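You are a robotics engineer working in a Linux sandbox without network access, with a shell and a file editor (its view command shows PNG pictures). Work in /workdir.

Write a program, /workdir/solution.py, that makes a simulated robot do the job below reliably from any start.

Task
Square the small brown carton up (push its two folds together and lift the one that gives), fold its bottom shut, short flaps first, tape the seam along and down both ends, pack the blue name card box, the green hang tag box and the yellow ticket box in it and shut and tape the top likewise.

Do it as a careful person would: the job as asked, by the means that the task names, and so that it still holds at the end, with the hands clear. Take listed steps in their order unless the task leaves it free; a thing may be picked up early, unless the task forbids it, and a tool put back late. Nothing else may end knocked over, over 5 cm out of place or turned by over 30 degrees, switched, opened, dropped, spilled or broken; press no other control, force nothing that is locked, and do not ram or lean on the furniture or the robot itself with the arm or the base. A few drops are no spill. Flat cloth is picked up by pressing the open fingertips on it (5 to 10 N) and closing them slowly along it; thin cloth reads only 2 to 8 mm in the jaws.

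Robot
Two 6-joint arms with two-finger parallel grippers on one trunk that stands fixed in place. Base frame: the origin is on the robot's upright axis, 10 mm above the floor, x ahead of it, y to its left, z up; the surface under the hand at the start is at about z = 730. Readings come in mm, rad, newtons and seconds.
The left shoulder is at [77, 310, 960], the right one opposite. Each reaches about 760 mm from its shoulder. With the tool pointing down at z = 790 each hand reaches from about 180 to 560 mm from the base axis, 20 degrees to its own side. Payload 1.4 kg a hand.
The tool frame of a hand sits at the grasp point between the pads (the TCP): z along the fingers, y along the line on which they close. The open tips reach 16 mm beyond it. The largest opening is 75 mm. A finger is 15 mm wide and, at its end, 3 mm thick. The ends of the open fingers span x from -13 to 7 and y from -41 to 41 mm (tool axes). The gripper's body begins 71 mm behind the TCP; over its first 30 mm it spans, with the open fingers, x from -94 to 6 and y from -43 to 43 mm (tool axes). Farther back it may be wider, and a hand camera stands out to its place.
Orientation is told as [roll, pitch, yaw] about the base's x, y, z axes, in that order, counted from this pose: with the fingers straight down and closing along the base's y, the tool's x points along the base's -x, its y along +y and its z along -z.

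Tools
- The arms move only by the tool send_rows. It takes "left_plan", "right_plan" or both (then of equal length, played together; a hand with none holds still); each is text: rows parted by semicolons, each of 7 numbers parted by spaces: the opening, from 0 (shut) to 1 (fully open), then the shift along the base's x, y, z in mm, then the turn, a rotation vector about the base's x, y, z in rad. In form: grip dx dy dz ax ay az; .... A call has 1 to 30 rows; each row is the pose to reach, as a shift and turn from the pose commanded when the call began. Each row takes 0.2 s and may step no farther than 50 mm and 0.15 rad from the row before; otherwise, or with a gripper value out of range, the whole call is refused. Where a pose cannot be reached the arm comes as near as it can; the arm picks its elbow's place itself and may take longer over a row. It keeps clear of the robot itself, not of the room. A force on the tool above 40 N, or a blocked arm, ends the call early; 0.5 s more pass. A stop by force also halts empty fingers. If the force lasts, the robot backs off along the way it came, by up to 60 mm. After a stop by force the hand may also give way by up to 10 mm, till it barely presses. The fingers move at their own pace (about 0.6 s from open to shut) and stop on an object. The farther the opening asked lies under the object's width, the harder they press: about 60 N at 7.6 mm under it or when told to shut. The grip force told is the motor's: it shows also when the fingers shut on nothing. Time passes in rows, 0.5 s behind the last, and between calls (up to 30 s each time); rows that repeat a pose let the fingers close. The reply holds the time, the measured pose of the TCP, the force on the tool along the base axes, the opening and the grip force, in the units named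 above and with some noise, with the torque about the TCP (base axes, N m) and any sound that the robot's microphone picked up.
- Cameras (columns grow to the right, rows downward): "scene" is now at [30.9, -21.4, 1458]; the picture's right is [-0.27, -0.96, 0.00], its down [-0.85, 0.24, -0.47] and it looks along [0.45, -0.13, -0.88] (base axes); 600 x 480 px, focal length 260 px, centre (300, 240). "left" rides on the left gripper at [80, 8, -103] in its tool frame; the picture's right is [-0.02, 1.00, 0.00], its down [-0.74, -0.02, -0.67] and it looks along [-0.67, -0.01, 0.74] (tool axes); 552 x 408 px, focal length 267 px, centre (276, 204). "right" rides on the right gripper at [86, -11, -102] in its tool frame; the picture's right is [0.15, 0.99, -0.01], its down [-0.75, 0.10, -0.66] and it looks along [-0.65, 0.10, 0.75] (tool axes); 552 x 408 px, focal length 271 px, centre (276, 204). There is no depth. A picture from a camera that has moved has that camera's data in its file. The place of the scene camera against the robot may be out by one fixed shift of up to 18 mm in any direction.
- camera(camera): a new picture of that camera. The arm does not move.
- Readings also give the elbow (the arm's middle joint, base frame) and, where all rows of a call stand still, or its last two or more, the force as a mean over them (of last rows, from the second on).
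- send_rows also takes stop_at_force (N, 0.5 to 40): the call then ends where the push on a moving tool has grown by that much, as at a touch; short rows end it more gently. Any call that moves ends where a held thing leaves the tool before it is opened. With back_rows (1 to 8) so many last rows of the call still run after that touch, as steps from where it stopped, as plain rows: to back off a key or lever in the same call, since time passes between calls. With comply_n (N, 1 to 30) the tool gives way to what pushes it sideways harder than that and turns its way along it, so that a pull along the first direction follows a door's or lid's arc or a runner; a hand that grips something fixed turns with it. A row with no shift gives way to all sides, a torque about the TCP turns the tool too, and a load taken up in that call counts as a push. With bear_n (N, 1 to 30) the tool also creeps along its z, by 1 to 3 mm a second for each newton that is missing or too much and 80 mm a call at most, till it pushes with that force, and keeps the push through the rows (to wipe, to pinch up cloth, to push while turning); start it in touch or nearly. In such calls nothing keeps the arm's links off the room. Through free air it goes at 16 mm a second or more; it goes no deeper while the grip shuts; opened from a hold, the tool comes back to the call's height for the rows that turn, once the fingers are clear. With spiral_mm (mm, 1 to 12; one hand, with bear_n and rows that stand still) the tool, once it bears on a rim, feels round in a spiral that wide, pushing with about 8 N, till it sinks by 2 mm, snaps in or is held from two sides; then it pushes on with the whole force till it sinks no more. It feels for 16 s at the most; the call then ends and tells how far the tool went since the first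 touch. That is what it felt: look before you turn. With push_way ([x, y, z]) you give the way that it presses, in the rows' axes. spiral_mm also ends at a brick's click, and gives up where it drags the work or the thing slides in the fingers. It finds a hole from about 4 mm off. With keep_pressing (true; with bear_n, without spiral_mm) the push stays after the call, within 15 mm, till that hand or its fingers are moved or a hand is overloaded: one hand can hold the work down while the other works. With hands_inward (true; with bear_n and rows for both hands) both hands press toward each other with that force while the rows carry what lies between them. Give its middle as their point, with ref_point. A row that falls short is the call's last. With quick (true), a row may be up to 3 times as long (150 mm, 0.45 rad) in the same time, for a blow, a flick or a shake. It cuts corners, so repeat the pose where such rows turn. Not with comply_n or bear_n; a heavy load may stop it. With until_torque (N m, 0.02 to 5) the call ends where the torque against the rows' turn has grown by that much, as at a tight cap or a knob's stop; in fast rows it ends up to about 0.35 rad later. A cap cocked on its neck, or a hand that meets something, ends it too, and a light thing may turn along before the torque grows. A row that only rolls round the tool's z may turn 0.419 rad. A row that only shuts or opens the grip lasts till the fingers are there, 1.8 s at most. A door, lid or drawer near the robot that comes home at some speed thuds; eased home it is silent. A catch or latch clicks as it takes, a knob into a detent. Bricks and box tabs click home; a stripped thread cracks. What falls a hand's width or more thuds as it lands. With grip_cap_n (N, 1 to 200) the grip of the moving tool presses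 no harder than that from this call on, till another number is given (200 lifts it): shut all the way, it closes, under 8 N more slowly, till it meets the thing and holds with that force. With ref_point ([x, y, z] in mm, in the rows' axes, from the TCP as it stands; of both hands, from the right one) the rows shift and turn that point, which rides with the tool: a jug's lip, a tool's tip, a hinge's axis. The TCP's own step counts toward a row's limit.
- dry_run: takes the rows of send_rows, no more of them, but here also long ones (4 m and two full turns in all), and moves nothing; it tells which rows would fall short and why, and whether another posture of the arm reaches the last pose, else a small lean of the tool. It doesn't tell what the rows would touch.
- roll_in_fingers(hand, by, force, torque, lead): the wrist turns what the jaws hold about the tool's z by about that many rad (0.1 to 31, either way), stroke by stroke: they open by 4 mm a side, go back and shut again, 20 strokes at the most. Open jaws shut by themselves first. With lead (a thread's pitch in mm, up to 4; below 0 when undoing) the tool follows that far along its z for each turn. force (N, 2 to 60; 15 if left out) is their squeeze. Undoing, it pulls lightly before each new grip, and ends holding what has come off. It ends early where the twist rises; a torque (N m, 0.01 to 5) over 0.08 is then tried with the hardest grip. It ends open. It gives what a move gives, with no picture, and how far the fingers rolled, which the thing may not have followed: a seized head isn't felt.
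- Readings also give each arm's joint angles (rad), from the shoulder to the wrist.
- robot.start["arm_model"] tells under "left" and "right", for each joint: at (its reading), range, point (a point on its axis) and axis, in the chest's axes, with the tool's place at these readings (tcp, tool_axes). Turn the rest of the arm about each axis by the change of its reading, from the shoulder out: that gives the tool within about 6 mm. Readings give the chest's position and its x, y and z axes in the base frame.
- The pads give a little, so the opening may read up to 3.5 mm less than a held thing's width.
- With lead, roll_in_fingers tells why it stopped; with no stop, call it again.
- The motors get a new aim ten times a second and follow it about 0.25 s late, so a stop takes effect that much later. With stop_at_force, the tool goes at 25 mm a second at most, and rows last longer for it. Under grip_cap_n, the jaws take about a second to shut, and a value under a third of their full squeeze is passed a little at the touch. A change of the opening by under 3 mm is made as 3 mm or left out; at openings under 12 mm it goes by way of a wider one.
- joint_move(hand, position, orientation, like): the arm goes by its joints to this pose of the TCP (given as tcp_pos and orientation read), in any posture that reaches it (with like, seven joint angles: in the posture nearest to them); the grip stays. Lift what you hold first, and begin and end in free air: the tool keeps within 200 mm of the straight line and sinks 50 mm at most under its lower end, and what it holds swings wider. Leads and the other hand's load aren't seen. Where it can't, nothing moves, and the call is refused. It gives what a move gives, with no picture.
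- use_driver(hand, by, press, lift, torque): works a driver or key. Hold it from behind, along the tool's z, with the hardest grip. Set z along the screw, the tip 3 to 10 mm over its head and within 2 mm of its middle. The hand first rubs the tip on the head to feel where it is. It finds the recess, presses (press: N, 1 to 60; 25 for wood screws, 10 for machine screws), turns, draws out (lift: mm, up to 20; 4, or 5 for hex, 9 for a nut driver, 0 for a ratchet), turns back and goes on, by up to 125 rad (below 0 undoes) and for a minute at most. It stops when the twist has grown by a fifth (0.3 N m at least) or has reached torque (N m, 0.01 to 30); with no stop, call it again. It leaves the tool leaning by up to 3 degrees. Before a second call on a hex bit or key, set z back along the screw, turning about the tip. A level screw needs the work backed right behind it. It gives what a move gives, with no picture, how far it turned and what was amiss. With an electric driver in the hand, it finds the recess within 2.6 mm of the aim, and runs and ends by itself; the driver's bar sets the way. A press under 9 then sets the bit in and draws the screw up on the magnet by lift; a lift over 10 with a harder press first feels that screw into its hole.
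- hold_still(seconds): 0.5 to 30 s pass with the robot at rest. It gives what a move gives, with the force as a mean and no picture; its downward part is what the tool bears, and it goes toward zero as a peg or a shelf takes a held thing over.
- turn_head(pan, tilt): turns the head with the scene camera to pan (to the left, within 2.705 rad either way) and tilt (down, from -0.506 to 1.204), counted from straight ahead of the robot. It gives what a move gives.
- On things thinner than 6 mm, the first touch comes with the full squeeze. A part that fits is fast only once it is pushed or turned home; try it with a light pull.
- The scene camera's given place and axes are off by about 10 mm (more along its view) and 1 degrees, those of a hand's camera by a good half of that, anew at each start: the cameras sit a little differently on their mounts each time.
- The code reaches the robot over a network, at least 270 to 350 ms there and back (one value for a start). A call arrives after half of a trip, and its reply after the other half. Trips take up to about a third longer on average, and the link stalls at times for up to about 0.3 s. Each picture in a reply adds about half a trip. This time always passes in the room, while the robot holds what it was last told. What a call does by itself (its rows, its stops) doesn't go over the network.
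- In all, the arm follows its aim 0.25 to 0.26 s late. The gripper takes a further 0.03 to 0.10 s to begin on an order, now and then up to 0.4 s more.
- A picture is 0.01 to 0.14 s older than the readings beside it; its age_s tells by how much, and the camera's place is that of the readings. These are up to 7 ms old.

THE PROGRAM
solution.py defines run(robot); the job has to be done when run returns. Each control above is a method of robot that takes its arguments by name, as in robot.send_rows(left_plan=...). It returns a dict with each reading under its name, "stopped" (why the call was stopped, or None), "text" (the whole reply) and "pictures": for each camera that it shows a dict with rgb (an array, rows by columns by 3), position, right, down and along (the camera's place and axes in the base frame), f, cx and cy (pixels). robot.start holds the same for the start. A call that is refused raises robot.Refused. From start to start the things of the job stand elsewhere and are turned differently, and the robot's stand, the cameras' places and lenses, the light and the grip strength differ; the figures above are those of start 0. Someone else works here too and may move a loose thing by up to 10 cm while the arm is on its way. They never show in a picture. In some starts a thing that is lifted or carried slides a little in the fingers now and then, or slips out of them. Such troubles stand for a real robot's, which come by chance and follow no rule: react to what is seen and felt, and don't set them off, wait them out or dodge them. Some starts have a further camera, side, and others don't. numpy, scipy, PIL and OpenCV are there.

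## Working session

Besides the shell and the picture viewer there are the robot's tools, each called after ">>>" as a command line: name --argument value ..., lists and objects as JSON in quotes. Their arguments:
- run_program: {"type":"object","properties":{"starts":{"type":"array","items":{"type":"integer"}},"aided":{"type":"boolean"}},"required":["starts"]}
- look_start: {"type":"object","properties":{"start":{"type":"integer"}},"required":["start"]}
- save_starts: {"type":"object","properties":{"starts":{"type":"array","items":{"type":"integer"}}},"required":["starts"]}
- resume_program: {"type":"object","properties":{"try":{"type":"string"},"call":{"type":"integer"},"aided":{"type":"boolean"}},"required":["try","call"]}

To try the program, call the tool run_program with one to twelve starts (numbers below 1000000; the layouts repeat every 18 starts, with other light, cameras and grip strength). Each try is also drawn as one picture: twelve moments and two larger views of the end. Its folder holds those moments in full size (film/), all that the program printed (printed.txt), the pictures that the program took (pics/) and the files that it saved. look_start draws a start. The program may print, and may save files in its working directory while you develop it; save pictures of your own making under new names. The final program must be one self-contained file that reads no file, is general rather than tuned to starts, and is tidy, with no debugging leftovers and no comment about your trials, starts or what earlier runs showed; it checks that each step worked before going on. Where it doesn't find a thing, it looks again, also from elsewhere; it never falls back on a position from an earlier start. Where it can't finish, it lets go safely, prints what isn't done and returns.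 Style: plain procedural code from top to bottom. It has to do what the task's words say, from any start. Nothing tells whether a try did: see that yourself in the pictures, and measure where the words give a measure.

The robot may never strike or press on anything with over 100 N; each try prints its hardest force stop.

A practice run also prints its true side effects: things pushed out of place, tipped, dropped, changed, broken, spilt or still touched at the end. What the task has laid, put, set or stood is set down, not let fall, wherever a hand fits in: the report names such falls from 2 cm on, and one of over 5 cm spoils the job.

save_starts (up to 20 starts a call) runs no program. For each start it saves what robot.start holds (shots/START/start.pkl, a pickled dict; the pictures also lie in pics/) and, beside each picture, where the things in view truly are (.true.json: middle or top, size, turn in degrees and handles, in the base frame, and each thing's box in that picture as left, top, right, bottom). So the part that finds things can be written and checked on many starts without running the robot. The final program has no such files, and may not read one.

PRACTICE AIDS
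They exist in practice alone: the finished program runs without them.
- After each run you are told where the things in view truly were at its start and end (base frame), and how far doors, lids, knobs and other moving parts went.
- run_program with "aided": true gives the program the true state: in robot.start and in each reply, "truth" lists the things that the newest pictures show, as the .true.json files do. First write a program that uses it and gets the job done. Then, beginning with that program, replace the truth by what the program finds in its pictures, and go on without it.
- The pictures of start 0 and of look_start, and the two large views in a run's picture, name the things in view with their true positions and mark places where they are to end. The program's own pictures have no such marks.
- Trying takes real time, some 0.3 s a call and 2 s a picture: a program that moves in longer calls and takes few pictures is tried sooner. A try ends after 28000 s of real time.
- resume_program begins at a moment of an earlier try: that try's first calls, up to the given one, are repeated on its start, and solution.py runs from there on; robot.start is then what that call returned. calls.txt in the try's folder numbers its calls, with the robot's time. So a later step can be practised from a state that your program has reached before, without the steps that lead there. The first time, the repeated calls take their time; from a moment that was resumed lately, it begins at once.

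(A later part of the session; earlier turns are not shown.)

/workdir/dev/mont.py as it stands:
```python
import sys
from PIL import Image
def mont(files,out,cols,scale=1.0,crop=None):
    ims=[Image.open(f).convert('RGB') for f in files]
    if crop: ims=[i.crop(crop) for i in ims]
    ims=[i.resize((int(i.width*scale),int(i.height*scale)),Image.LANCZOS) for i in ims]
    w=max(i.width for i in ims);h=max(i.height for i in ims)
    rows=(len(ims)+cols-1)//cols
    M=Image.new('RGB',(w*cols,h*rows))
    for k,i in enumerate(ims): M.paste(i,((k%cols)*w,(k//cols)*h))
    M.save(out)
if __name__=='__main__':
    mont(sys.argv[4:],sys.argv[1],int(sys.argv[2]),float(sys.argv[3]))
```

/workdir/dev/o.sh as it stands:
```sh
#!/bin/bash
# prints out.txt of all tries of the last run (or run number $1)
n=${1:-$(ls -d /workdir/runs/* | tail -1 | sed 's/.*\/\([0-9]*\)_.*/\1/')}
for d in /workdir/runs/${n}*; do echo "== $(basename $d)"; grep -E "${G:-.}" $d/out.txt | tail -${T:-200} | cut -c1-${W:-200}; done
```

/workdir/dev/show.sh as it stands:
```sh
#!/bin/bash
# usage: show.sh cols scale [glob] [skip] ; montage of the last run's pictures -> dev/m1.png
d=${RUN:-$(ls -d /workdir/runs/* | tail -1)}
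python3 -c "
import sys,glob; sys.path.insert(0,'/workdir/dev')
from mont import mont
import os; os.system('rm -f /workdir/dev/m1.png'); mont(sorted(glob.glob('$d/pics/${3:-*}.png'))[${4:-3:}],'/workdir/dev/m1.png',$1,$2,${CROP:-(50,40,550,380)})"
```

>>> resume_program --try "027_start22" --call 91 --aided true

```text
start 22: the program ran to its end; ended at 425 s after 78 calls; force stops 1, the hardest at 40 N; side effects: small carton front bottom is still touched; order gun is still touched; small carton left bottom is still touched; picture: runs/035_start22/film.png
truly, at the start (base frame, mm): small brown carton middle [332.0, -135.0, 739.0], turned -93.0 degrees; blue name card box middle [216.0, 116.0, 753.0], turned -56.0 degrees; small brown carton inside top [293.0, -133.0, 810.0], turned -93.0 degrees; green hang tag box middle [467.0, 127.0, 753.0], turned -155.0 degrees; yellow ticket box middle [349.0, 198.0, 753.0], turned 151.0 degrees; small brown carton left bottom flap middle [257.0, -91.0, 745.0], turned to 0.0 degrees (shut 90.0, open 0.0); small brown carton front bottom flap middle [251.0, -131.0, 739.0], turned to 0.0 degrees (shut 90.0, open 0.0); small brown carton left wall middle [334.0, -95.0, 745.0], turned to 2.0 degrees (shut 90.0, open 0.0); small brown carton left top flap middle [412.0, -100.0, 745.0], turned to 0.0 degrees (shut 90.0, open 0.0); small brown carton front top flap middle [413.0, -140.0, 739.0], turned to 0.0 degrees (shut 90.0, open 0.0); small brown carton back bottom flap middle [243.0, -270.0, 747.0], turned to 0.0 degrees (shut 90.0, open 0.0); small brown carton back wall middle [324.0, -275.0, 747.0], turned to 178.0 degrees (shut 90.0, open 0.0); small brown carton back top flap middle [405.0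, -280.0, 747.0], turned to 0.0 degrees (shut 90.0, open 0.0)
truly, at the end (base frame, mm): small brown carton middle [426.0, -52.0, 854.0], turned -89.0 degrees; blue name card box middle [216.0, 116.0, 753.0], turned -56.0 degrees; green hang tag box middle [502.0, 238.0, 753.0], turned 173.0 degrees; yellow ticket box middle [358.0, 264.0, 753.0], turned 174.0 degrees; small brown carton front bottom flap middle [439.0, -52.0, 933.0], turned to 20.4 degrees (shut 90.0, open 0.0); small brown carton left bottom flap middle [495.0, 43.0, 930.0], turned to -5.7 degrees (shut 90.0, open 0.0); red tape gun middle [334.0, -548.0, 848.0], turned 42.0 degrees; small brown carton back bottom flap middle [563.0, -93.0, 934.0], turned to 1.4 degrees (shut 90.0, open 0.0); small brown carton front top flap middle [425.0, -52.0, 772.0], turned to 0.2 degrees (shut 90.0, open 0.0); small brown carton back wall middle [563.0, -93.0, 852.0], turned to 107.7 degrees (shut 90.0, open 0.0); small brown carton right bottom flap middle [496.0, -185.0, 931.0], turned to -1.4 degrees (shut 90.0, open 0.0); small brown carton right wall middle [495.0, -184.0, 853.0], turned to 72.3 degrees (shut 90.0, open 0.0); leaflet middle [698.0, -227.0, 870.0], turned -92.0 degrees
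truly, parts that move: small brown carton left bottom flap turns from 90 (shut) to 0 (open) degrees: 0 at the start, -5.7 to 5.2 on the way, -5.7 at the end; small brown carton front bottom flap turns from 90 (shut) to 0 (open) degrees: 0 at the start, 0 to 20.4 on the way, 20.4 at the end; small brown carton left wall turns from 90 (shut) to 0 (open) degrees: 2 at the start, 2 to 84 on the way, 81.3 at the end; small brown carton left top flap turns from 90 (shut) to 0 (open) degrees: 0 at the start, 0 to 0 on the way, 0 at the end; small brown carton front top flap turns from 90 (shut) to 0 (open) degrees: 0 at the start, -3.1 to 1.2 on the way, 0.2 at the end; small brown carton back bottom flap turns from 90 (shut) to 0 (open) degrees: 0 at the start, -3.4 to 8.6 on the way, 1.4 at the end; small brown carton back wall turns from 90 (shut) to 0 (open) degrees: 178 at the start, 96 to 178 on the way, 107.7 at the end; small brown carton back top flap turns from 90 (shut) to 0 (open) degrees: 0 at the start, 0 to 7.3 on the way, 7.3 at the end
```

```bash
cd /workdir && W=170 dev/o.sh | sed 's/array//g'; CROP='(100,0,450,260)' dev/show.sh 2 1.6 '*right' -4:
```

```text
== 035_start22
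## 92 located 239.1 sh=82
SEE [ 408. -115.] yaw -98.4 shear 103.6 [[0, 0, 0, 0], [0, 0, 0, 0]] share 0.58
   easiest right [2] of 4 6
LIMIT 98 right [ 1.6   1.12  0.13 -0.15  0.97  0.77]
LIMIT 99 right [ 2.28  1.14  0.19 -0.11  1.1   0.77]
LIMIT 100 right [ 2.28  1.04 -0.13 -0.27  1.1   0.77]
LIMIT 101 right [ 1.83  1.12 -0.04 -0.24  1.11  0.82]
## 102 located 278.1 S[408 -94 853] y-76 t90
SEE [ 487. -102.] yaw -75.5 shear 69.8 [[0, 0, 0, 0], [0, 0, 0, 0]] share 0.63
SAVED up call 102
LIMIT 104 right [ 1.89  1.16  0.14 -0.09  1.13  2.02]
LIMIT 105 right [ 2.52  1.16  0.14 -0.09  1.13  2.02]
LIMIT 106 right [ 2.52  1.16  0.14 -0.09  1.13  2.02]
LIMIT 107 right [ 2.52  1.16  0.14 -0.09  1.13  2.02]
LIMIT 108 right [ 2.52  1.19  0.22 -0.05  1.13  2.02]
NOTE 110 stopped in row 5 (right hand): the force on the tool passed its limit at 40 N (the readings are from after the stop); the commanded pose is now the measured one 
## 111 short 302.9 S[408 -64 853] y-75 t90 lw=82 sh=82
NOTE 113 None ['stops so far: 1, the hardest at 40 N']
LIMIT 113 right [2.38 1.23 0.31 0.01 1.13 1.97]
## 114 off 311.6 S[408 -81 853] y-74 t90 sh=82
NOTE 115 None ['stops so far: 1, the hardest at 40 N']
NOTE 116 None ['stops so far: 1, the hardest at 40 N']
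## 117 located 320.6 S[408 -81 853] y-74 t90
SEE [483. -73.] yaw -72.6 shear 79.7 [[0, 88, 0, 88], [0, 0, 0, 0]] share 0.61
SAVED short call 117
NOTE 118 None ['stops so far: 1, the hardest at 40 N']
NOTE 119 None ['stops so far: 1, the hardest at 40 N']
NOTE 120 None ['stops so far: 1, the hardest at 40 N']
NOTE 121 None ['stops so far: 1, the hardest at 40 N']
NOTE 122 None ['stops so far: 1, the hardest at 40 N']
NOTE 123 None ['stops so far: 1, the hardest at 40 N']
NOTE 124 None ['stops so far: 1, the hardest at 40 N']
NOTE 125 None ['stops so far: 1, the hardest at 40 N']
NOTE 126 None ['stops so far: 1, the hardest at 40 N']
NOTE 127 None ['stops so far: 1, the hardest at 40 N']
NOTE 128 None ['stops so far: 1, the hardest at 40 N']
NOTE 129 None ['stops so far: 1, the hardest at 40 N']
NOTE 130 None ['stops so far: 1, the hardest at 40 N']
NOTE 131 None ['stops so far: 1, the hardest at 40 N']
NOTE 132 None ['stops so far: 1, the hardest at 40 N']
NOTE 133 None ['stops so far: 1, the hardest at 40 N']
[ 335.61 -547.37    0.73] [330.0, -546.0, 766.0] 42.0
SAVED staged call 134
NOTE 135 None ['stops so far: 1, the hardest at 40 N']
NOTE 137 None ['stops so far: 1, the hardest at 40 N']
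LIMIT 137 right [ 1.86  1.38 -0.04 -0.2   0.64  0.38]
NOTE 138 None ['stops so far: 1, the hardest at 40 N']
NOTE 139 None ['stops so far: 1, the hardest at 40 N']
NOTE 140 None ['stops so far: 1, the hardest at 40 N']
NOTE 142 None ['stops so far: 1, the hardest at 40 N']
LIMIT 142 right [ 2.38  0.85 -0.72 -0.38  0.64  0.38]
NOTE 143 None ['stops so far: 1, the hardest at 40 N']
LIMIT 143 right [ 2.38  0.85 -0.68 -0.39  0.64  0.37]
## 144 long 383.4 S[412 -79 856] y-74 t91 btf=2 fbf=2 sh=82
       [ 2.02  0.17 -1.52] [-7.08 -3.14 -3.77]
NOTE 145 None ['stops so far: 1, the hardest at 40 N']
LIMIT 145 right [ 2.39  0.86 -0.48 -0.4   0.64  0.36]
## 146 long 385.6 S[422 -67 853] y-80 t90 bbf=2 btf=4 fbf=2 lw=84 sh=84
       [ 3.09 -0.47 -2.17] [-6.24 -3.12 -5.04]
NOTE 147 None ['stops so far: 1, the hardest at 40 N']
LIMIT 147 right [ 2.39  0.85 -0.34 -0.4   0.64  0.36]
## 148 long 387.8 S[429 -62 857] y-80 t92 bbf=2 fbf=2 lw=83 sh=83
       [ 3.02 -0.64 -3.  ] [-7.48 -3.85 -6.68]
NOTE 149 None ['stops so far: 1, the hardest at 40 N']
LIMIT 149 right [ 2.39  0.84 -0.21 -0.39  0.64  0.36]
## 150 long 389.6 S[435 -57 864] y-81 t95 bbf=2 sh=81
       [ 1.81 -0.48 -2.57] [-6.91 -3.6  -9.27]
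NOTE 151 None ['stops so far: 1, the hardest at 40 N']
LIMIT 151 right [ 2.39  0.82 -0.12 -0.37  0.64  0.36]
## 152 long 391.8 S[446 -51 857] y-81 t93 bbf=3 fbf=5 sh=80
       [ 0.6  -0.21 -1.79] [-9.1  -5.05 -9.5 ]
NOTE 153 None ['stops so far: 1, the hardest at 40 N']
LIMIT 153 right [ 2.39  0.81 -0.07 -0.36  0.64  0.36]
## 154 long 393.9 S[446 -53 857] y-81 t93 bbf=3 fbf=10 sh=80
       [ 0.52 -0.37 -2.39] [-10.43  -5.88  -8.81]
NOTE 155 None ['stops so far: 1, the hardest at 40 N']
LIMIT 155 right [ 2.39  0.81 -0.05 -0.35  0.64  0.36]
## 156 long 395.8 S[444 -54 853] y-81 t92 fbf=14 sh=80
       [ 0.4  -0.2  -3.69] [-10.38  -5.85  -8.84]
NOTE 157 None ['stops so far: 1, the hardest at 40 N']
LIMIT 157 right [ 2.39  0.81 -0.37 -0.54  0.64  0.21]
## 158 held 399.6 S[442 -54 853] y-81 t91 bbf=5 fbf=18 lbf=-4 sh=68
SAVED long call 158
NOTE 160 None ['stops so far: 1, the hardest at 40 N']
LIMIT 160 right [ 1.63  1.   -0.04 -0.33  0.67  0.28]
NOTE 161 None ['stops so far: 1, the hardest at 40 N']
NOTE 162 None ['stops so far: 1, the hardest at 40 N']
NOTE 163 None ['stops so far: 1, the hardest at 40 N']
NOTE 164 None ['stops so far: 1, the hardest at 40 N']
NOTE 165 None ['stops so far: 1, the hardest at 40 N']
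NOTE 166 None ['stops so far: 1, the hardest at 40 N']
NOTE 167 None ['stops so far: 1, the hardest at 40 N']
NOTE 168 None ['stops so far: 1, the hardest at 40 N']
## 169 gun 424.4 S[426 -52 854] y-89 t91 fbf=20 lbf=-6 sh=72
SAVED gun call 169Traceback (most recent call last):
  File "<string>", line 4, in <module>
    import os; os.system('rm -f /workdir/dev/m1.png'); mont(sorted(glob.glob('/workdir/runs/035_start22/pics/*right.png'))[-4:],'/workdir/dev/m1.png',2,1.6,(100,0,450,260))
                                                       ~~~~^^^^^^^^^^^^^^^^^^^^^^^^^^^^^^^^^^^^^^^^^^^^^^^^^^^^^^^^^^^^^^^^^^^^^^^^^^^^^^^^^^^^^^^^^^^^^^^^^^^^^^^^^^^^^^^^^
  File "/workdir/dev/mont.py", line 7, in mont
    w=max(i.width for i in ims);h=max(i.height for i in ims)
ValueError: max() iterable argument is empty
```

View /workdir/dev/m1.png

```text
The path /workdir/dev/m1.png does not exist. Please provide a valid path.
```

```bash
cd /workdir && ls && wc -l src/*.py dev/*.py
```

```text
dev
pics
runs
shots
solution.py
src
start0
   286 src/a_motion.py
   208 src/b_room.py
   438 src/c_sight.py
    71 src/d_survey.py
    92 src/e_boxes.py
   147 src/f_square.py
    43 src/g_turn.py
    68 src/h_fold.py
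    42 src/i_tape.py
    17 dev/aik.py
    80 dev/dbg.py
    13 dev/e1.py
     6 dev/e10.py
    19 dev/e11.py
    12 dev/e12.py
     7 dev/e13.py
    39 dev/e2.py
    30 dev/e3.py
    48 dev/e4.py
    38 dev/e5.py
    15 dev/e6.py
    18 dev/e7.py
     4 dev/e8.py
    17 dev/e9.py
    21 dev/fake.py
    38 dev/fit1.py
    32 dev/fit2.py
    17 dev/fit3.py
    21 dev/fit4.py
    17 dev/fit5.py
    48 dev/kin.py
    13 dev/mont.py
   107 dev/mot0.py
    32 dev/off.py
    61 dev/old_turn.py
    13 dev/plot.py
    27 dev/s1.py
    18 dev/s2.py
    32 dev/s3.py
    18 dev/t1.py
    15 dev/t2.py
    18 dev/t3.py
    14 dev/t4.py
    21 dev/t5.py
     6 dev/t6.py
     5 dev/t7.py
    13 dev/tops.py
  2365 total
```

```bash
cd /workdir && cat src/a_motion.py src/b_room.py
```

```text
from types import SimpleNamespace as Record

import cv2
import numpy as np
from scipy import ndimage
from scipy.optimize import least_squares
from scipy.spatial.transform import Rotation

# Lengths are in mm, angles in rad and forces in N, in the robot's base frame.
HANDS = ("left", "right")
SIDE = {"left": 1, "right": -1}
X, Y, Z = np.eye(3)
NONE = np.zeros(3)
DEG = np.pi / 180

S = Record()  # the robot, its last readings and what is known of the room


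class Failed(Exception):
    """A step did not work and could not be put right."""


# ---------------------------------------------------------------- geometry

def unit(v):
    return np.asarray(v, float) / np.linalg.norm(v)


def cross(a, b):
    return np.array([a[1] * b[2] - a[2] * b[1], a[2] * b[0] - a[0] * b[2], a[0] * b[1] - a[1] * b[0]])


def turn(vector):
    return cv2.Rodrigues(np.asarray(vector, float))[0]


def turn_vector(R):
    return Rotation.from_matrix(R).as_rotvec()


def heading(angle):
    return np.array([np.cos(angle), np.sin(angle), 0.0])


def bearing(v):
    return np.arctan2(v[1], v[0])


def wrap(angle, period=2 * np.pi):
    return (angle + period / 2) % period - period / 2


def tool_axes(along, camera_side):
    """Tool orientation with the fingers along one direction and the camera toward another."""
    z = unit(along)
    x = unit(camera_side - z * (camera_side @ z))
    return np.column_stack([x, cross(z, x), z])


# ---------------------------------------------------------------- the arms
# Joints: azimuth, shoulder, elbow, wrist pitch, wrist side lean, roll.

LOW = np.array([-2.58, -1.535, 0.30, -1.535, -1.535, -2.059])
HIGH = np.array([2.58, 2.059, 3.054, 1.535, 1.535, 2.059])
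STIFFNESS = np.array([80, 80, 80, 10, 10, 10]) * 1000.0
GEAR_GIVE = np.array([0.04, 0.04, 0.04, 0.4, 0.4, 0.4]) * DEG / 1000
FRICTION = np.array([3.7, 3.7, 3.7, 7.5, 7, 6]) / 1000
LOAD_FRICTION = np.array([0, 1.2, 1.2, 1.5, 5, 0]) / 1e6
UPPER_ARM, FOREARM, FOREARM_BEND = 264.0, np.hypot(245, 60), np.arctan2(60, 245)
TOOL_DOWN = np.diag([-1.0, 1.0, -1.0])
TIP = np.array([0.0, 0.0, 16.0])
OPEN = 75.0


def chain(hand, q):
    """TCP, tool axes, and each joint's place and axis."""
    ahead, left = heading(q[0]), heading(q[0] + np.pi / 2)
    root = np.array([60.0, 300.0 * SIDE[hand], 960.0])
    shoulder = root + 20 * ahead
    elbow = shoulder + UPPER_ARM * (np.sin(q[1]) * ahead + np.cos(q[1]) * Z)
    slope = q[1] + q[2] - FOREARM_BEND
    wrist = elbow + FOREARM * (np.sin(slope) * ahead + np.cos(slope) * Z)
    pitch = q[1] + q[2] + q[3]
    link = np.sin(pitch) * ahead + np.cos(pitch) * Z
    under = np.cos(pitch) * ahead - np.sin(pitch) * Z
    knuckle = wrist + 74 * link
    z = np.cos(q[4]) * link + np.sin(q[4]) * left
    x = np.cos(q[5]) * under + np.sin(q[5]) * cross(z, under)
    return (knuckle + 166.2 * z + 44 * x, np.column_stack([x, cross(z, x), z]),
            np.array([root, shoulder, elbow, wrist, knuckle, knuckle]), np.array([Z, left, left, left, -under, z]))


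def joints_for(hand, p, R):
    """The one posture that gives this pose. Beyond reach, the elbow angle comes out below its range."""
    z = R[:, 2]
    w = p - 166.2 * z - 44 * R[:, 0] - [60, 300 * SIDE[hand], 960]
    azimuth = bearing(w)
    ahead, left = heading(azimuth), heading(azimuth + np.pi / 2)
    pitch = wrap(np.arctan2(-z[2], z @ ahead) - 1) + 1
    r, v = w @ ahead - 20 - 74 * np.cos(pitch), w[2] + 74 * np.sin(pitch)
    d = np.clip(np.hypot(r, v), 30, UPPER_ARM + FOREARM - 0.01)
    shoulder = np.arctan2(r, v) - np.arccos((UPPER_ARM ** 2 + d * d - FOREARM ** 2) / (2 * UPPER_ARM * d))
    elbow = np.pi + FOREARM_BEND - np.arccos((UPPER_ARM ** 2 + FOREARM ** 2 - d * d) / (2 * UPPER_ARM * FOREARM))
    under = -np.sin(pitch) * ahead - np.cos(pitch) * Z
    return np.array([azimuth, shoulder, elbow - max(0, np.hypot(r, v) - d) / 100, pitch + np.pi / 2 - shoulder - elbow,
                     np.arcsin(np.clip(z @ left, -1, 1)), np.arctan2(cross(under, R[:, 0]) @ z, under @ R[:, 0])])


def joint_margin(q):
    return np.minimum(q - LOW, HIGH - q).min()


def torques(links, force, place):
    return np.einsum("ij,ij->i", links[3], np.cross(place - links[2], force))


def own_weight(links):
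    p, R, at, _ = links
    masses = ((2, 14.4, (at[1] + at[2]) / 2), (3, 9.6, (at[2] + at[3]) / 2), (4, 4.6, 0.2 * at[3] + 0.8 * at[4]),
              (6, 10.3, at[5] + 63 * R[:, 2]))
    return sum(torques(links, -weight * Z, place) * (np.arange(6) < count) for count, weight, place in masses)


def load_torques(hand, links):
    weight, place = S.arm[hand].load
    return torques(links, -weight * Z, links[0] + links[1] @ place)


def reading_error(hand, q):
    """What the true joint angles have over those that are read."""
    links = chain(hand, q)
    return S.arm[hand].offset + GEAR_GIVE * (own_weight(links) + load_torques(hand, links))


def read_pose(hand):
    return (np.array(S.now[hand + "_tcp_pos"], float),
            Rotation.from_euler("xyz", S.now[hand + "_orientation"]).as_matrix() @ TOOL_DOWN)


def read_joints(hand):
    return joints_for(hand, *read_pose(hand))


def true_pose(hand, q=None):
    q = read_joints(hand) if q is None else q
    p, R = chain(hand, q + reading_error(hand, q))[:2]
    return p + S.arm[hand].shift, R


def where(hand, point=TIP):
    p, R = true_pose(hand)
    return p + R @ point


def aim(place, R, opening=0.0, push=NONE, point=TIP):
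    """A goal for a hand: its point (tool axes) at this place, pushing with this force; opening in mm."""
    return Record(place=np.array(place, float), R=R, opening=opening, push=np.array(push, float), point=point)


def changed(goal, shift=NONE, **values):
    return Record(**{**vars(goal), "place": goal.place + shift, **values})


def posture(hand, goal):
    return joints_for(hand, goal.place - goal.R @ goal.point - S.arm[hand].shift, goal.R)


def reach_margin(hand, goals):
    return min(joint_margin(posture(hand, goal) - S.arm[hand].offset) for goal in goals)


def command_for(hand, goal):
    """The pose to command so that the soft joints come to rest at the goal and push as it says."""
    arm = S.arm[hand]
    q = posture(hand, goal)
    links = chain(hand, q)
    q = q - reading_error(hand, q)
    arm.sense = np.clip(arm.sense + (q - arm.wanted) / 0.003, -1, 1)
    arm.wanted = q
    effort = torques(links, goal.push, goal.place) - load_torques(hand, links)
    friction = FRICTION + LOAD_FRICTION * np.abs(effort - own_weight(links))
    q = q + effort / STIFFNESS + friction * arm.sense + arm.trim
    return chain(hand, np.clip(q, LOW + 0.01, HIGH - 0.01))[:2]


def rows_for(paths):
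    """For each row, every hand's opening and commanded pose; a step that is too long for one row is divided."""
    rows, last = [], {hand: S.arm[hand].command for hand in paths}
    for goals in zip(*paths.values()):
        commands = {hand: command_for(hand, goal) for hand, goal in zip(paths, goals)}
        steps = {hand: (p - last[hand][0], turn_vector(R @ last[hand][1].T)) for hand, (p, R) in commands.items()}
        count = 1 + int(max(max(np.linalg.norm(shift) / 49, np.linalg.norm(angle) / 0.145) for shift, angle in steps.values()))
        for part in np.arange(1, count + 1) / count:
            rows.append({hand: (goal.opening, last[hand][0] + part * steps[hand][0], turn(part * steps[hand][1]) @ last[hand][1])
                         for hand, goal in zip(paths, goals)})
        last = commands
    return rows


def play(paths, **options):
    """Sends each hand through its goals, one a row. Tells whether all rows were played."""
    rows = rows_for(paths)
    for first in range(0, len(rows), 30):
        plans = {}
        for hand in paths:
            p0, R0 = S.arm[hand].command
            part = [row[hand] for row in rows[first:first + 30]]
            plans[hand + "_plan"] = ";".join(" ".join("%.5f" % v for v in (opening / OPEN, *(p - p0), *turn_vector(R @ R0.T)))
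                                             for opening, p, R in part)
            S.arm[hand].command = part[-1][1:]
        S.now = S.robot.send_rows(**plans, **options)
        if S.now["stopped"] or "out of reach" in S.now["text"]:
            for hand, path in paths.items():
                take_stock(hand, path[-1])
            return False
    for hand, path in paths.items():
        S.arm[hand].goal = path[-1]
    return True


def take_stock(hand, goal):
    """At the start and after a stop, the arm is commanded to where it stands."""
    arm = S.arm[hand]
    arm.command, arm.wanted, arm.sense = read_pose(hand), read_joints(hand), np.zeros(6)
    arm.goal = aim(where(hand, goal.point), true_pose(hand)[1], goal.opening, point=goal.point)


def between(hand, a, b, part, by_joints):
    if by_joints:
        p, R = chain(hand, (1 - part) * posture(hand, a) + part * posture(hand, b))[:2]
        place = p + S.arm[hand].shift + R @ b.point
    else:
        place = (1 - part) * (a.place + a.R @ (b.point - a.point)) + part * b.place
        R = turn(part * turn_vector(b.R @ a.R.T)) @ a.R
    return aim(place, R, b.opening, (1 - part) * a.push + part * b.push, b.point)


def rows_needed(hand, a, b, step, by_joints):
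    """So many rows keep each step within step mm, and its turn and change of force in proportion."""
    goals = [between(hand, a, b, part, by_joints) for part in np.linspace(0, 1, 5)]
    need = 0
    for g, h in zip(goals, goals[1:]):
        shift = max(np.linalg.norm(h.place - g.place), np.linalg.norm(h.place - g.place - (h.R - g.R) @ b.point))
        angle = np.linalg.norm(turn_vector(h.R @ g.R.T))
        wrist = np.abs((posture(hand, h) - posture(hand, g))[3:] * [250, 180, 60]).max()
        need = max(need, max(shift / step, wrist / step, angle / 0.09) + np.linalg.norm(h.push - g.push) / 2.5)
    return max(1, int(np.ceil(4 * need)))


def move(step=30, by_joints=False, options=None, **goals):
    """Moves one hand, or both in step, through a goal or a list of goals."""
    goals = {hand: goal if isinstance(goal, list) else [goal] for hand, goal in goals.items()}
    paths = {hand: [] for hand in goals}
    last = {hand: S.arm[hand].goal for hand in goals}
    for hand in goals if by_joints else ():
        S.arm[hand].trim = np.zeros(6)
    for stage in zip(*goals.values()):
        stage = dict(zip(goals, stage))
        count = max(rows_needed(hand, last[hand], stage[hand], step, by_joints) for hand in stage)
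        for hand in stage:
            paths[hand] += [between(hand, last[hand], stage[hand], (i + 1) / count, by_joints) for i in range(count)]
        last = stage
    return play(paths, **(options or {}))


def settle(*hands, within=1.5, rounds=3):
    """In free air: trims the commands till the readings agree with the goals."""
    for _ in range(rounds):
        off = [h for h in hands if np.linalg.norm(where(h, S.arm[h].goal.point) - S.arm[h].goal.place) > within]
        if not off:
            return
        for hand in off:
            arm = S.arm[hand]
            error = arm.wanted - read_joints(hand)
            arm.trim = np.clip(arm.trim + 0.6 * error, -0.04, 0.04)
            arm.sense = np.where(np.abs(error) > 0.002, 0.5 * (arm.sense + np.sign(error)), arm.sense)
        play({hand: [S.arm[hand].goal] for hand in off})


def wake(robot):
    S.robot, S.now = robot, robot.start
    S.arm = {hand: Record(offset=np.zeros(6), shift=NONE, trim=np.zeros(6), load=(0.0, NONE), carried=[])
             for hand in HANDS}
    for hand in HANDS:
        take_stock(hand, aim(NONE, TOOL_DOWN, min(OPEN, S.now[hand + "_width"])))


# ---------------------------------------------------------------- keeping clear

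# Balls (x, y, z, radius) that cover one finger, less half the opening in y, and the gripper's body.
FINGER = np.array([[0, 1, 12, 4], [-4, 3, -5, 10], [-14, 6, -30, 18], [-12, 12, -56, 20], [-45, 8, -52, 20],
                   [-78, 6, -60, 16]], float)
GRIPPER = np.array([[-16, 22, -84, 23], [-16, -22, -84, 23], [-72, 22, -84, 23], [-72, -22, -84, 23],
                    [-44, 0, -115, 32], [-44, 0, -150, 32], [-44, 0, -185, 33]], float)


def balls(hand, q, opening):
    """The arm as balls, from the two fingertips back to the shoulder."""
    p, R, at, axes = chain(hand, q)
    one = FINGER + [0, opening / 2, 0, 0]
    lens = S.camera[hand].place
    stalk = [np.r_[lens + part * ([-15, 0, -130] - lens), r] for part, r in ((0, 18), (0.3, 10), (0.55, 10), (0.8, 10))]
    tool = np.vstack([np.stack([one, one * [1, -1, 1, 1]], 1).reshape(-1, 4), GRIPPER, stalk])
    forearm = at[2] + 60 * turn(-(np.pi / 2 - FOREARM_BEND) * axes[1]) @ unit(at[3] - at[2])
    arm = [np.r_[at[4] + 55 * axes[4], 38], np.r_[(at[3] + at[4]) / 2 + 30 * axes[4], 35], np.r_[at[2], 55],
           np.r_[forearm, 52], np.r_[at[3], 44]]
    arm += [np.r_[place, 38] for place in np.linspace(forearm, at[3], 7)[1:-1]]
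    arm += [np.r_[place, 42] for place in np.linspace(at[1], at[2], 6)]
    arm += [np.r_[at[0], 58], np.r_[at[0] - 60 * Z, 55]]
    return np.vstack([np.c_[p + tool[:, :3] @ R.T, tool[:, 3]], arm]) + np.r_[S.arm[hand].shift, 0]


def block(middle, R, size):
    return Record(middle=np.asarray(middle, float), R=R, half=np.asarray(size, float) / 2)


def distances(points, solid):
    d = np.abs((points - solid.middle) @ solid.R) - solid.half
    return np.linalg.norm(np.maximum(d, 0), axis=-1) + np.minimum(d.max(-1), 0)


def gap_to(shape, solids):
    return min([(distances(shape[:, :3], solid) - shape[:, 3]).min() for solid in solids], default=1000)


def gap_between(a, b):
    return (np.linalg.norm(a[:, None, :3] - b[:, :3], axis=2) - a[:, None, 3] - b[:, 3]).min()


def other(hand):
    return HANDS[hand == "left"]


def shape_at(hand, goal):
    return balls(hand, posture(hand, goal), goal.opening)


def clearance(hand, q, opening, solids, other_arm):
    shape = balls(hand, q, opening)
    carried = S.arm[hand].carried
    if len(carried):
        p, R = chain(hand, q)[:2]
        shape = np.vstack([np.c_[p + S.arm[hand].shift + carried[:, :3] @ R.T, carried[:, 3]], shape])
    return min((shape[:, 2] - shape[:, 3]).min() - S.table, gap_to(shape[:-8], solids), gap_between(shape, other_arm),
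               gap_between(shape[:-16], shape[-8:]))


def obstacles(*but):
    trunk = [block([0, 0, 856], np.eye(3), [340, 1000, 24]), block([0, 0, 1180], np.eye(3), [110, 110, 660])]
    return trunk + [solid for name, solids in S.things.items() if name not in but for solid in solids]


def goal_at(hand, q, opening):
    p, R = chain(hand, q)[:2]
    return aim(p + S.arm[hand].shift + R @ TIP, R, opening)


def route(hand, goal, wanted=25):
    """Postures by way of which the arm swings to the goal clear of everything known."""
    a, b = posture(hand, S.arm[hand].goal), posture(hand, goal)
    solids, other_arm = obstacles(), shape_at(other(hand), S.arm[other(hand)].goal)
    at_ends = [clearance(hand, q, goal.opening, solids, other_arm) for q in (a, b)]

    def lack(stops, worst):
        found = 0
        for q0, q1 in zip(stops, stops[1:]):
            for q in np.linspace(q0, q1, 2 + int(np.abs((q1 - q0) * [12, 12, 10, 7, 6, 5]).max()))[1:]:
                need = min(wanted, *(gap - 3 + 40 * np.abs(q - end).max() for gap, end in zip(at_ends, (a, b))))
                found = max(found, need - clearance(hand, q, goal.opening, solids, other_arm))
                if found >= worst:
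                    return found
        return found

    best, least = [], lack([a, b], 1000)
    chance = np.random.default_rng(0)
    for attempt in range(150):
        if least <= 0:
            break
        raised = np.array([0, -0.25, -0.1, 0, 0, 0]) * chance.uniform(0.3, 1.8)
        vias = [np.clip(a + part * (b - a) + raised + chance.normal(0, 0.05 + attempt / 300, 6), LOW + 0.15, HIGH - 0.15)
                for part in ([0.5] if attempt % 2 == 0 else [0.15, 0.85])]
        found = lack([a, *vias, b], least)
        if found < least:
            best, least = vias, found
    if least > wanted:
        raise Failed(f"the {hand} arm finds no free way")
    return [goal_at(hand, q, goal.opening) for q in best] + [goal]


def travel(step=36, **goals):
    """Swings the hands to their goals, one after the other."""
    for hand, goal in goals.items():
        for attempt in range(3):
            if move(step, by_joints=True, **{hand: route(hand, goal)}):
                break
        else:
            raise Failed(f"the {hand} arm is held up on its way")


def parked(hand):
    return goal_at(hand, np.array([0.75 * SIDE[hand], -0.2, 1.75, 1.2, 0, 0]), S.arm[hand].goal.opening)


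def park(*hands):
    travel(**{hand: parked(hand) for hand in hands if np.linalg.norm(where(hand) - parked(hand).place) > 25})


# ---------------------------------------------------------------- cameras

def picture_axes(picture):
    u, _, v = np.linalg.svd(np.column_stack([picture["right"], picture["down"], picture["along"]]))
    return u @ v


def learn_cameras():
    """Where each hand camera is said to sit on its tool. Each camera has an error, found by calibration."""
    S.camera = {"scene": Record(error=np.zeros(6))}
    for hand in HANDS:
        picture, (p, R) = S.now["pictures"][hand], read_pose(hand)
        S.camera[hand] = Record(place=R.T @ (picture["position"] - p), axes=R.T @ picture_axes(picture),
                                error=np.zeros(6))


def look(name):
    picture = S.robot.camera(camera=name)["pictures"][name]
    view = Record(name=name, rgb=np.asarray(picture["rgb"], np.float32), f=picture["f"],
                  centre=np.array([picture["cx"], picture["cy"]]) - 0.5,
                  told=(np.array(picture["position"], float), picture_axes(picture)),
                  joints=read_joints(name) if name in HANDS else None,
                  arms=[balls(h, read_joints(h) + S.arm[h].offset, S.now[h + "_width"]) for h in HANDS])
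    return located(view)


def located(view):
    """Gives the view its camera's place and axes by the present calibration."""
    camera = S.camera[view.name]
    if view.name in HANDS:
        p, R = true_pose(view.name, view.joints)
        place, axes = p + R @ camera.place, R @ camera.axes
    else:
        place, axes = view.told
    view.place, view.axes = place + axes @ camera.error[:3], axes @ turn(camera.error[3:])
    return view


def project(view, points):
    d = (points - view.place) @ view.axes
    return view.centre + view.f * d[..., :2] / np.maximum(d[..., 2:], 1)


def sample(image, pixels):
    """Values of an image at a 2-D array of pixel positions."""
    return cv2.remap(image, np.ascontiguousarray(pixels, np.float32), None, cv2.INTER_LINEAR,
                     borderMode=cv2.BORDER_REPLICATE)


def viewpoints(hand, target, count, distances_=(270, 340), least_slope=42 * DEG):
    """Goals, as unlike each other as may be, from which the hand's camera looks down on the target."""
    sight = unit([-0.38, 0, 0.92])
    azimuth = bearing(target - [60, 300 * SIDE[hand], 0])
    solids, other_arm = obstacles(), shape_at(other(hand), S.arm[other(hand)].goal)
    found = []
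    for pitch in np.arange(25, 120, 15) * DEG:
        for lean in np.arange(-60, 61, 20) * DEG:
            for roll in np.arange(-100, 101, 25) * DEG:
                R = chain(hand, [azimuth, 0, np.pi / 2, pitch, lean, roll])[1]
                for distance in distances_ if (R @ sight)[2] < -np.sin(least_slope) else ():
                    q = posture(hand, aim(target - distance * R @ sight, R, point=S.camera[hand].place))
                    if joint_margin(q) > 0.12 and clearance(hand, q, OPEN, solids, other_arm) > 45:
                        found.append(q)
    if not found:
        return []
    found = np.array(found)
    chosen = [found[np.argmin(np.linalg.norm(found - found.mean(0), axis=1))]]
    while len(chosen) < min(count, len(found)):
        apart = np.linalg.norm((found[:, None] - chosen) * [1, 1, 1, 1, 1.3, 0.6], axis=2).min(1)
        chosen.append(found[apart.argmax()])
    return [goal_at(hand, q, OPEN) for q in sorted(chosen, key=lambda q: q[5] + 0.5 * q[4])]



def ease(hand, goals, solids):
    """How freely the arm passes through these goals: the less of its joints' margin (degrees) and its room (mm)."""
    worst = reach_margin(hand, goals) / DEG
    for goal in goals if worst > 0 else ():
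        shape = shape_at(hand, goal)
        worst = min(worst, gap_to(shape[:-8], solids), (shape[6:, 2] - shape[6:, 3]).min() - S.table)
    return worst


def easiest(hand, plans, *touched):
    """The first plan, a list of goals, that the arm follows with ease; failing that, the least cramped one."""
    solids = obstacles(*touched)
    return max(plans, key=lambda goals: min(15, ease(hand, goals, solids)))
```

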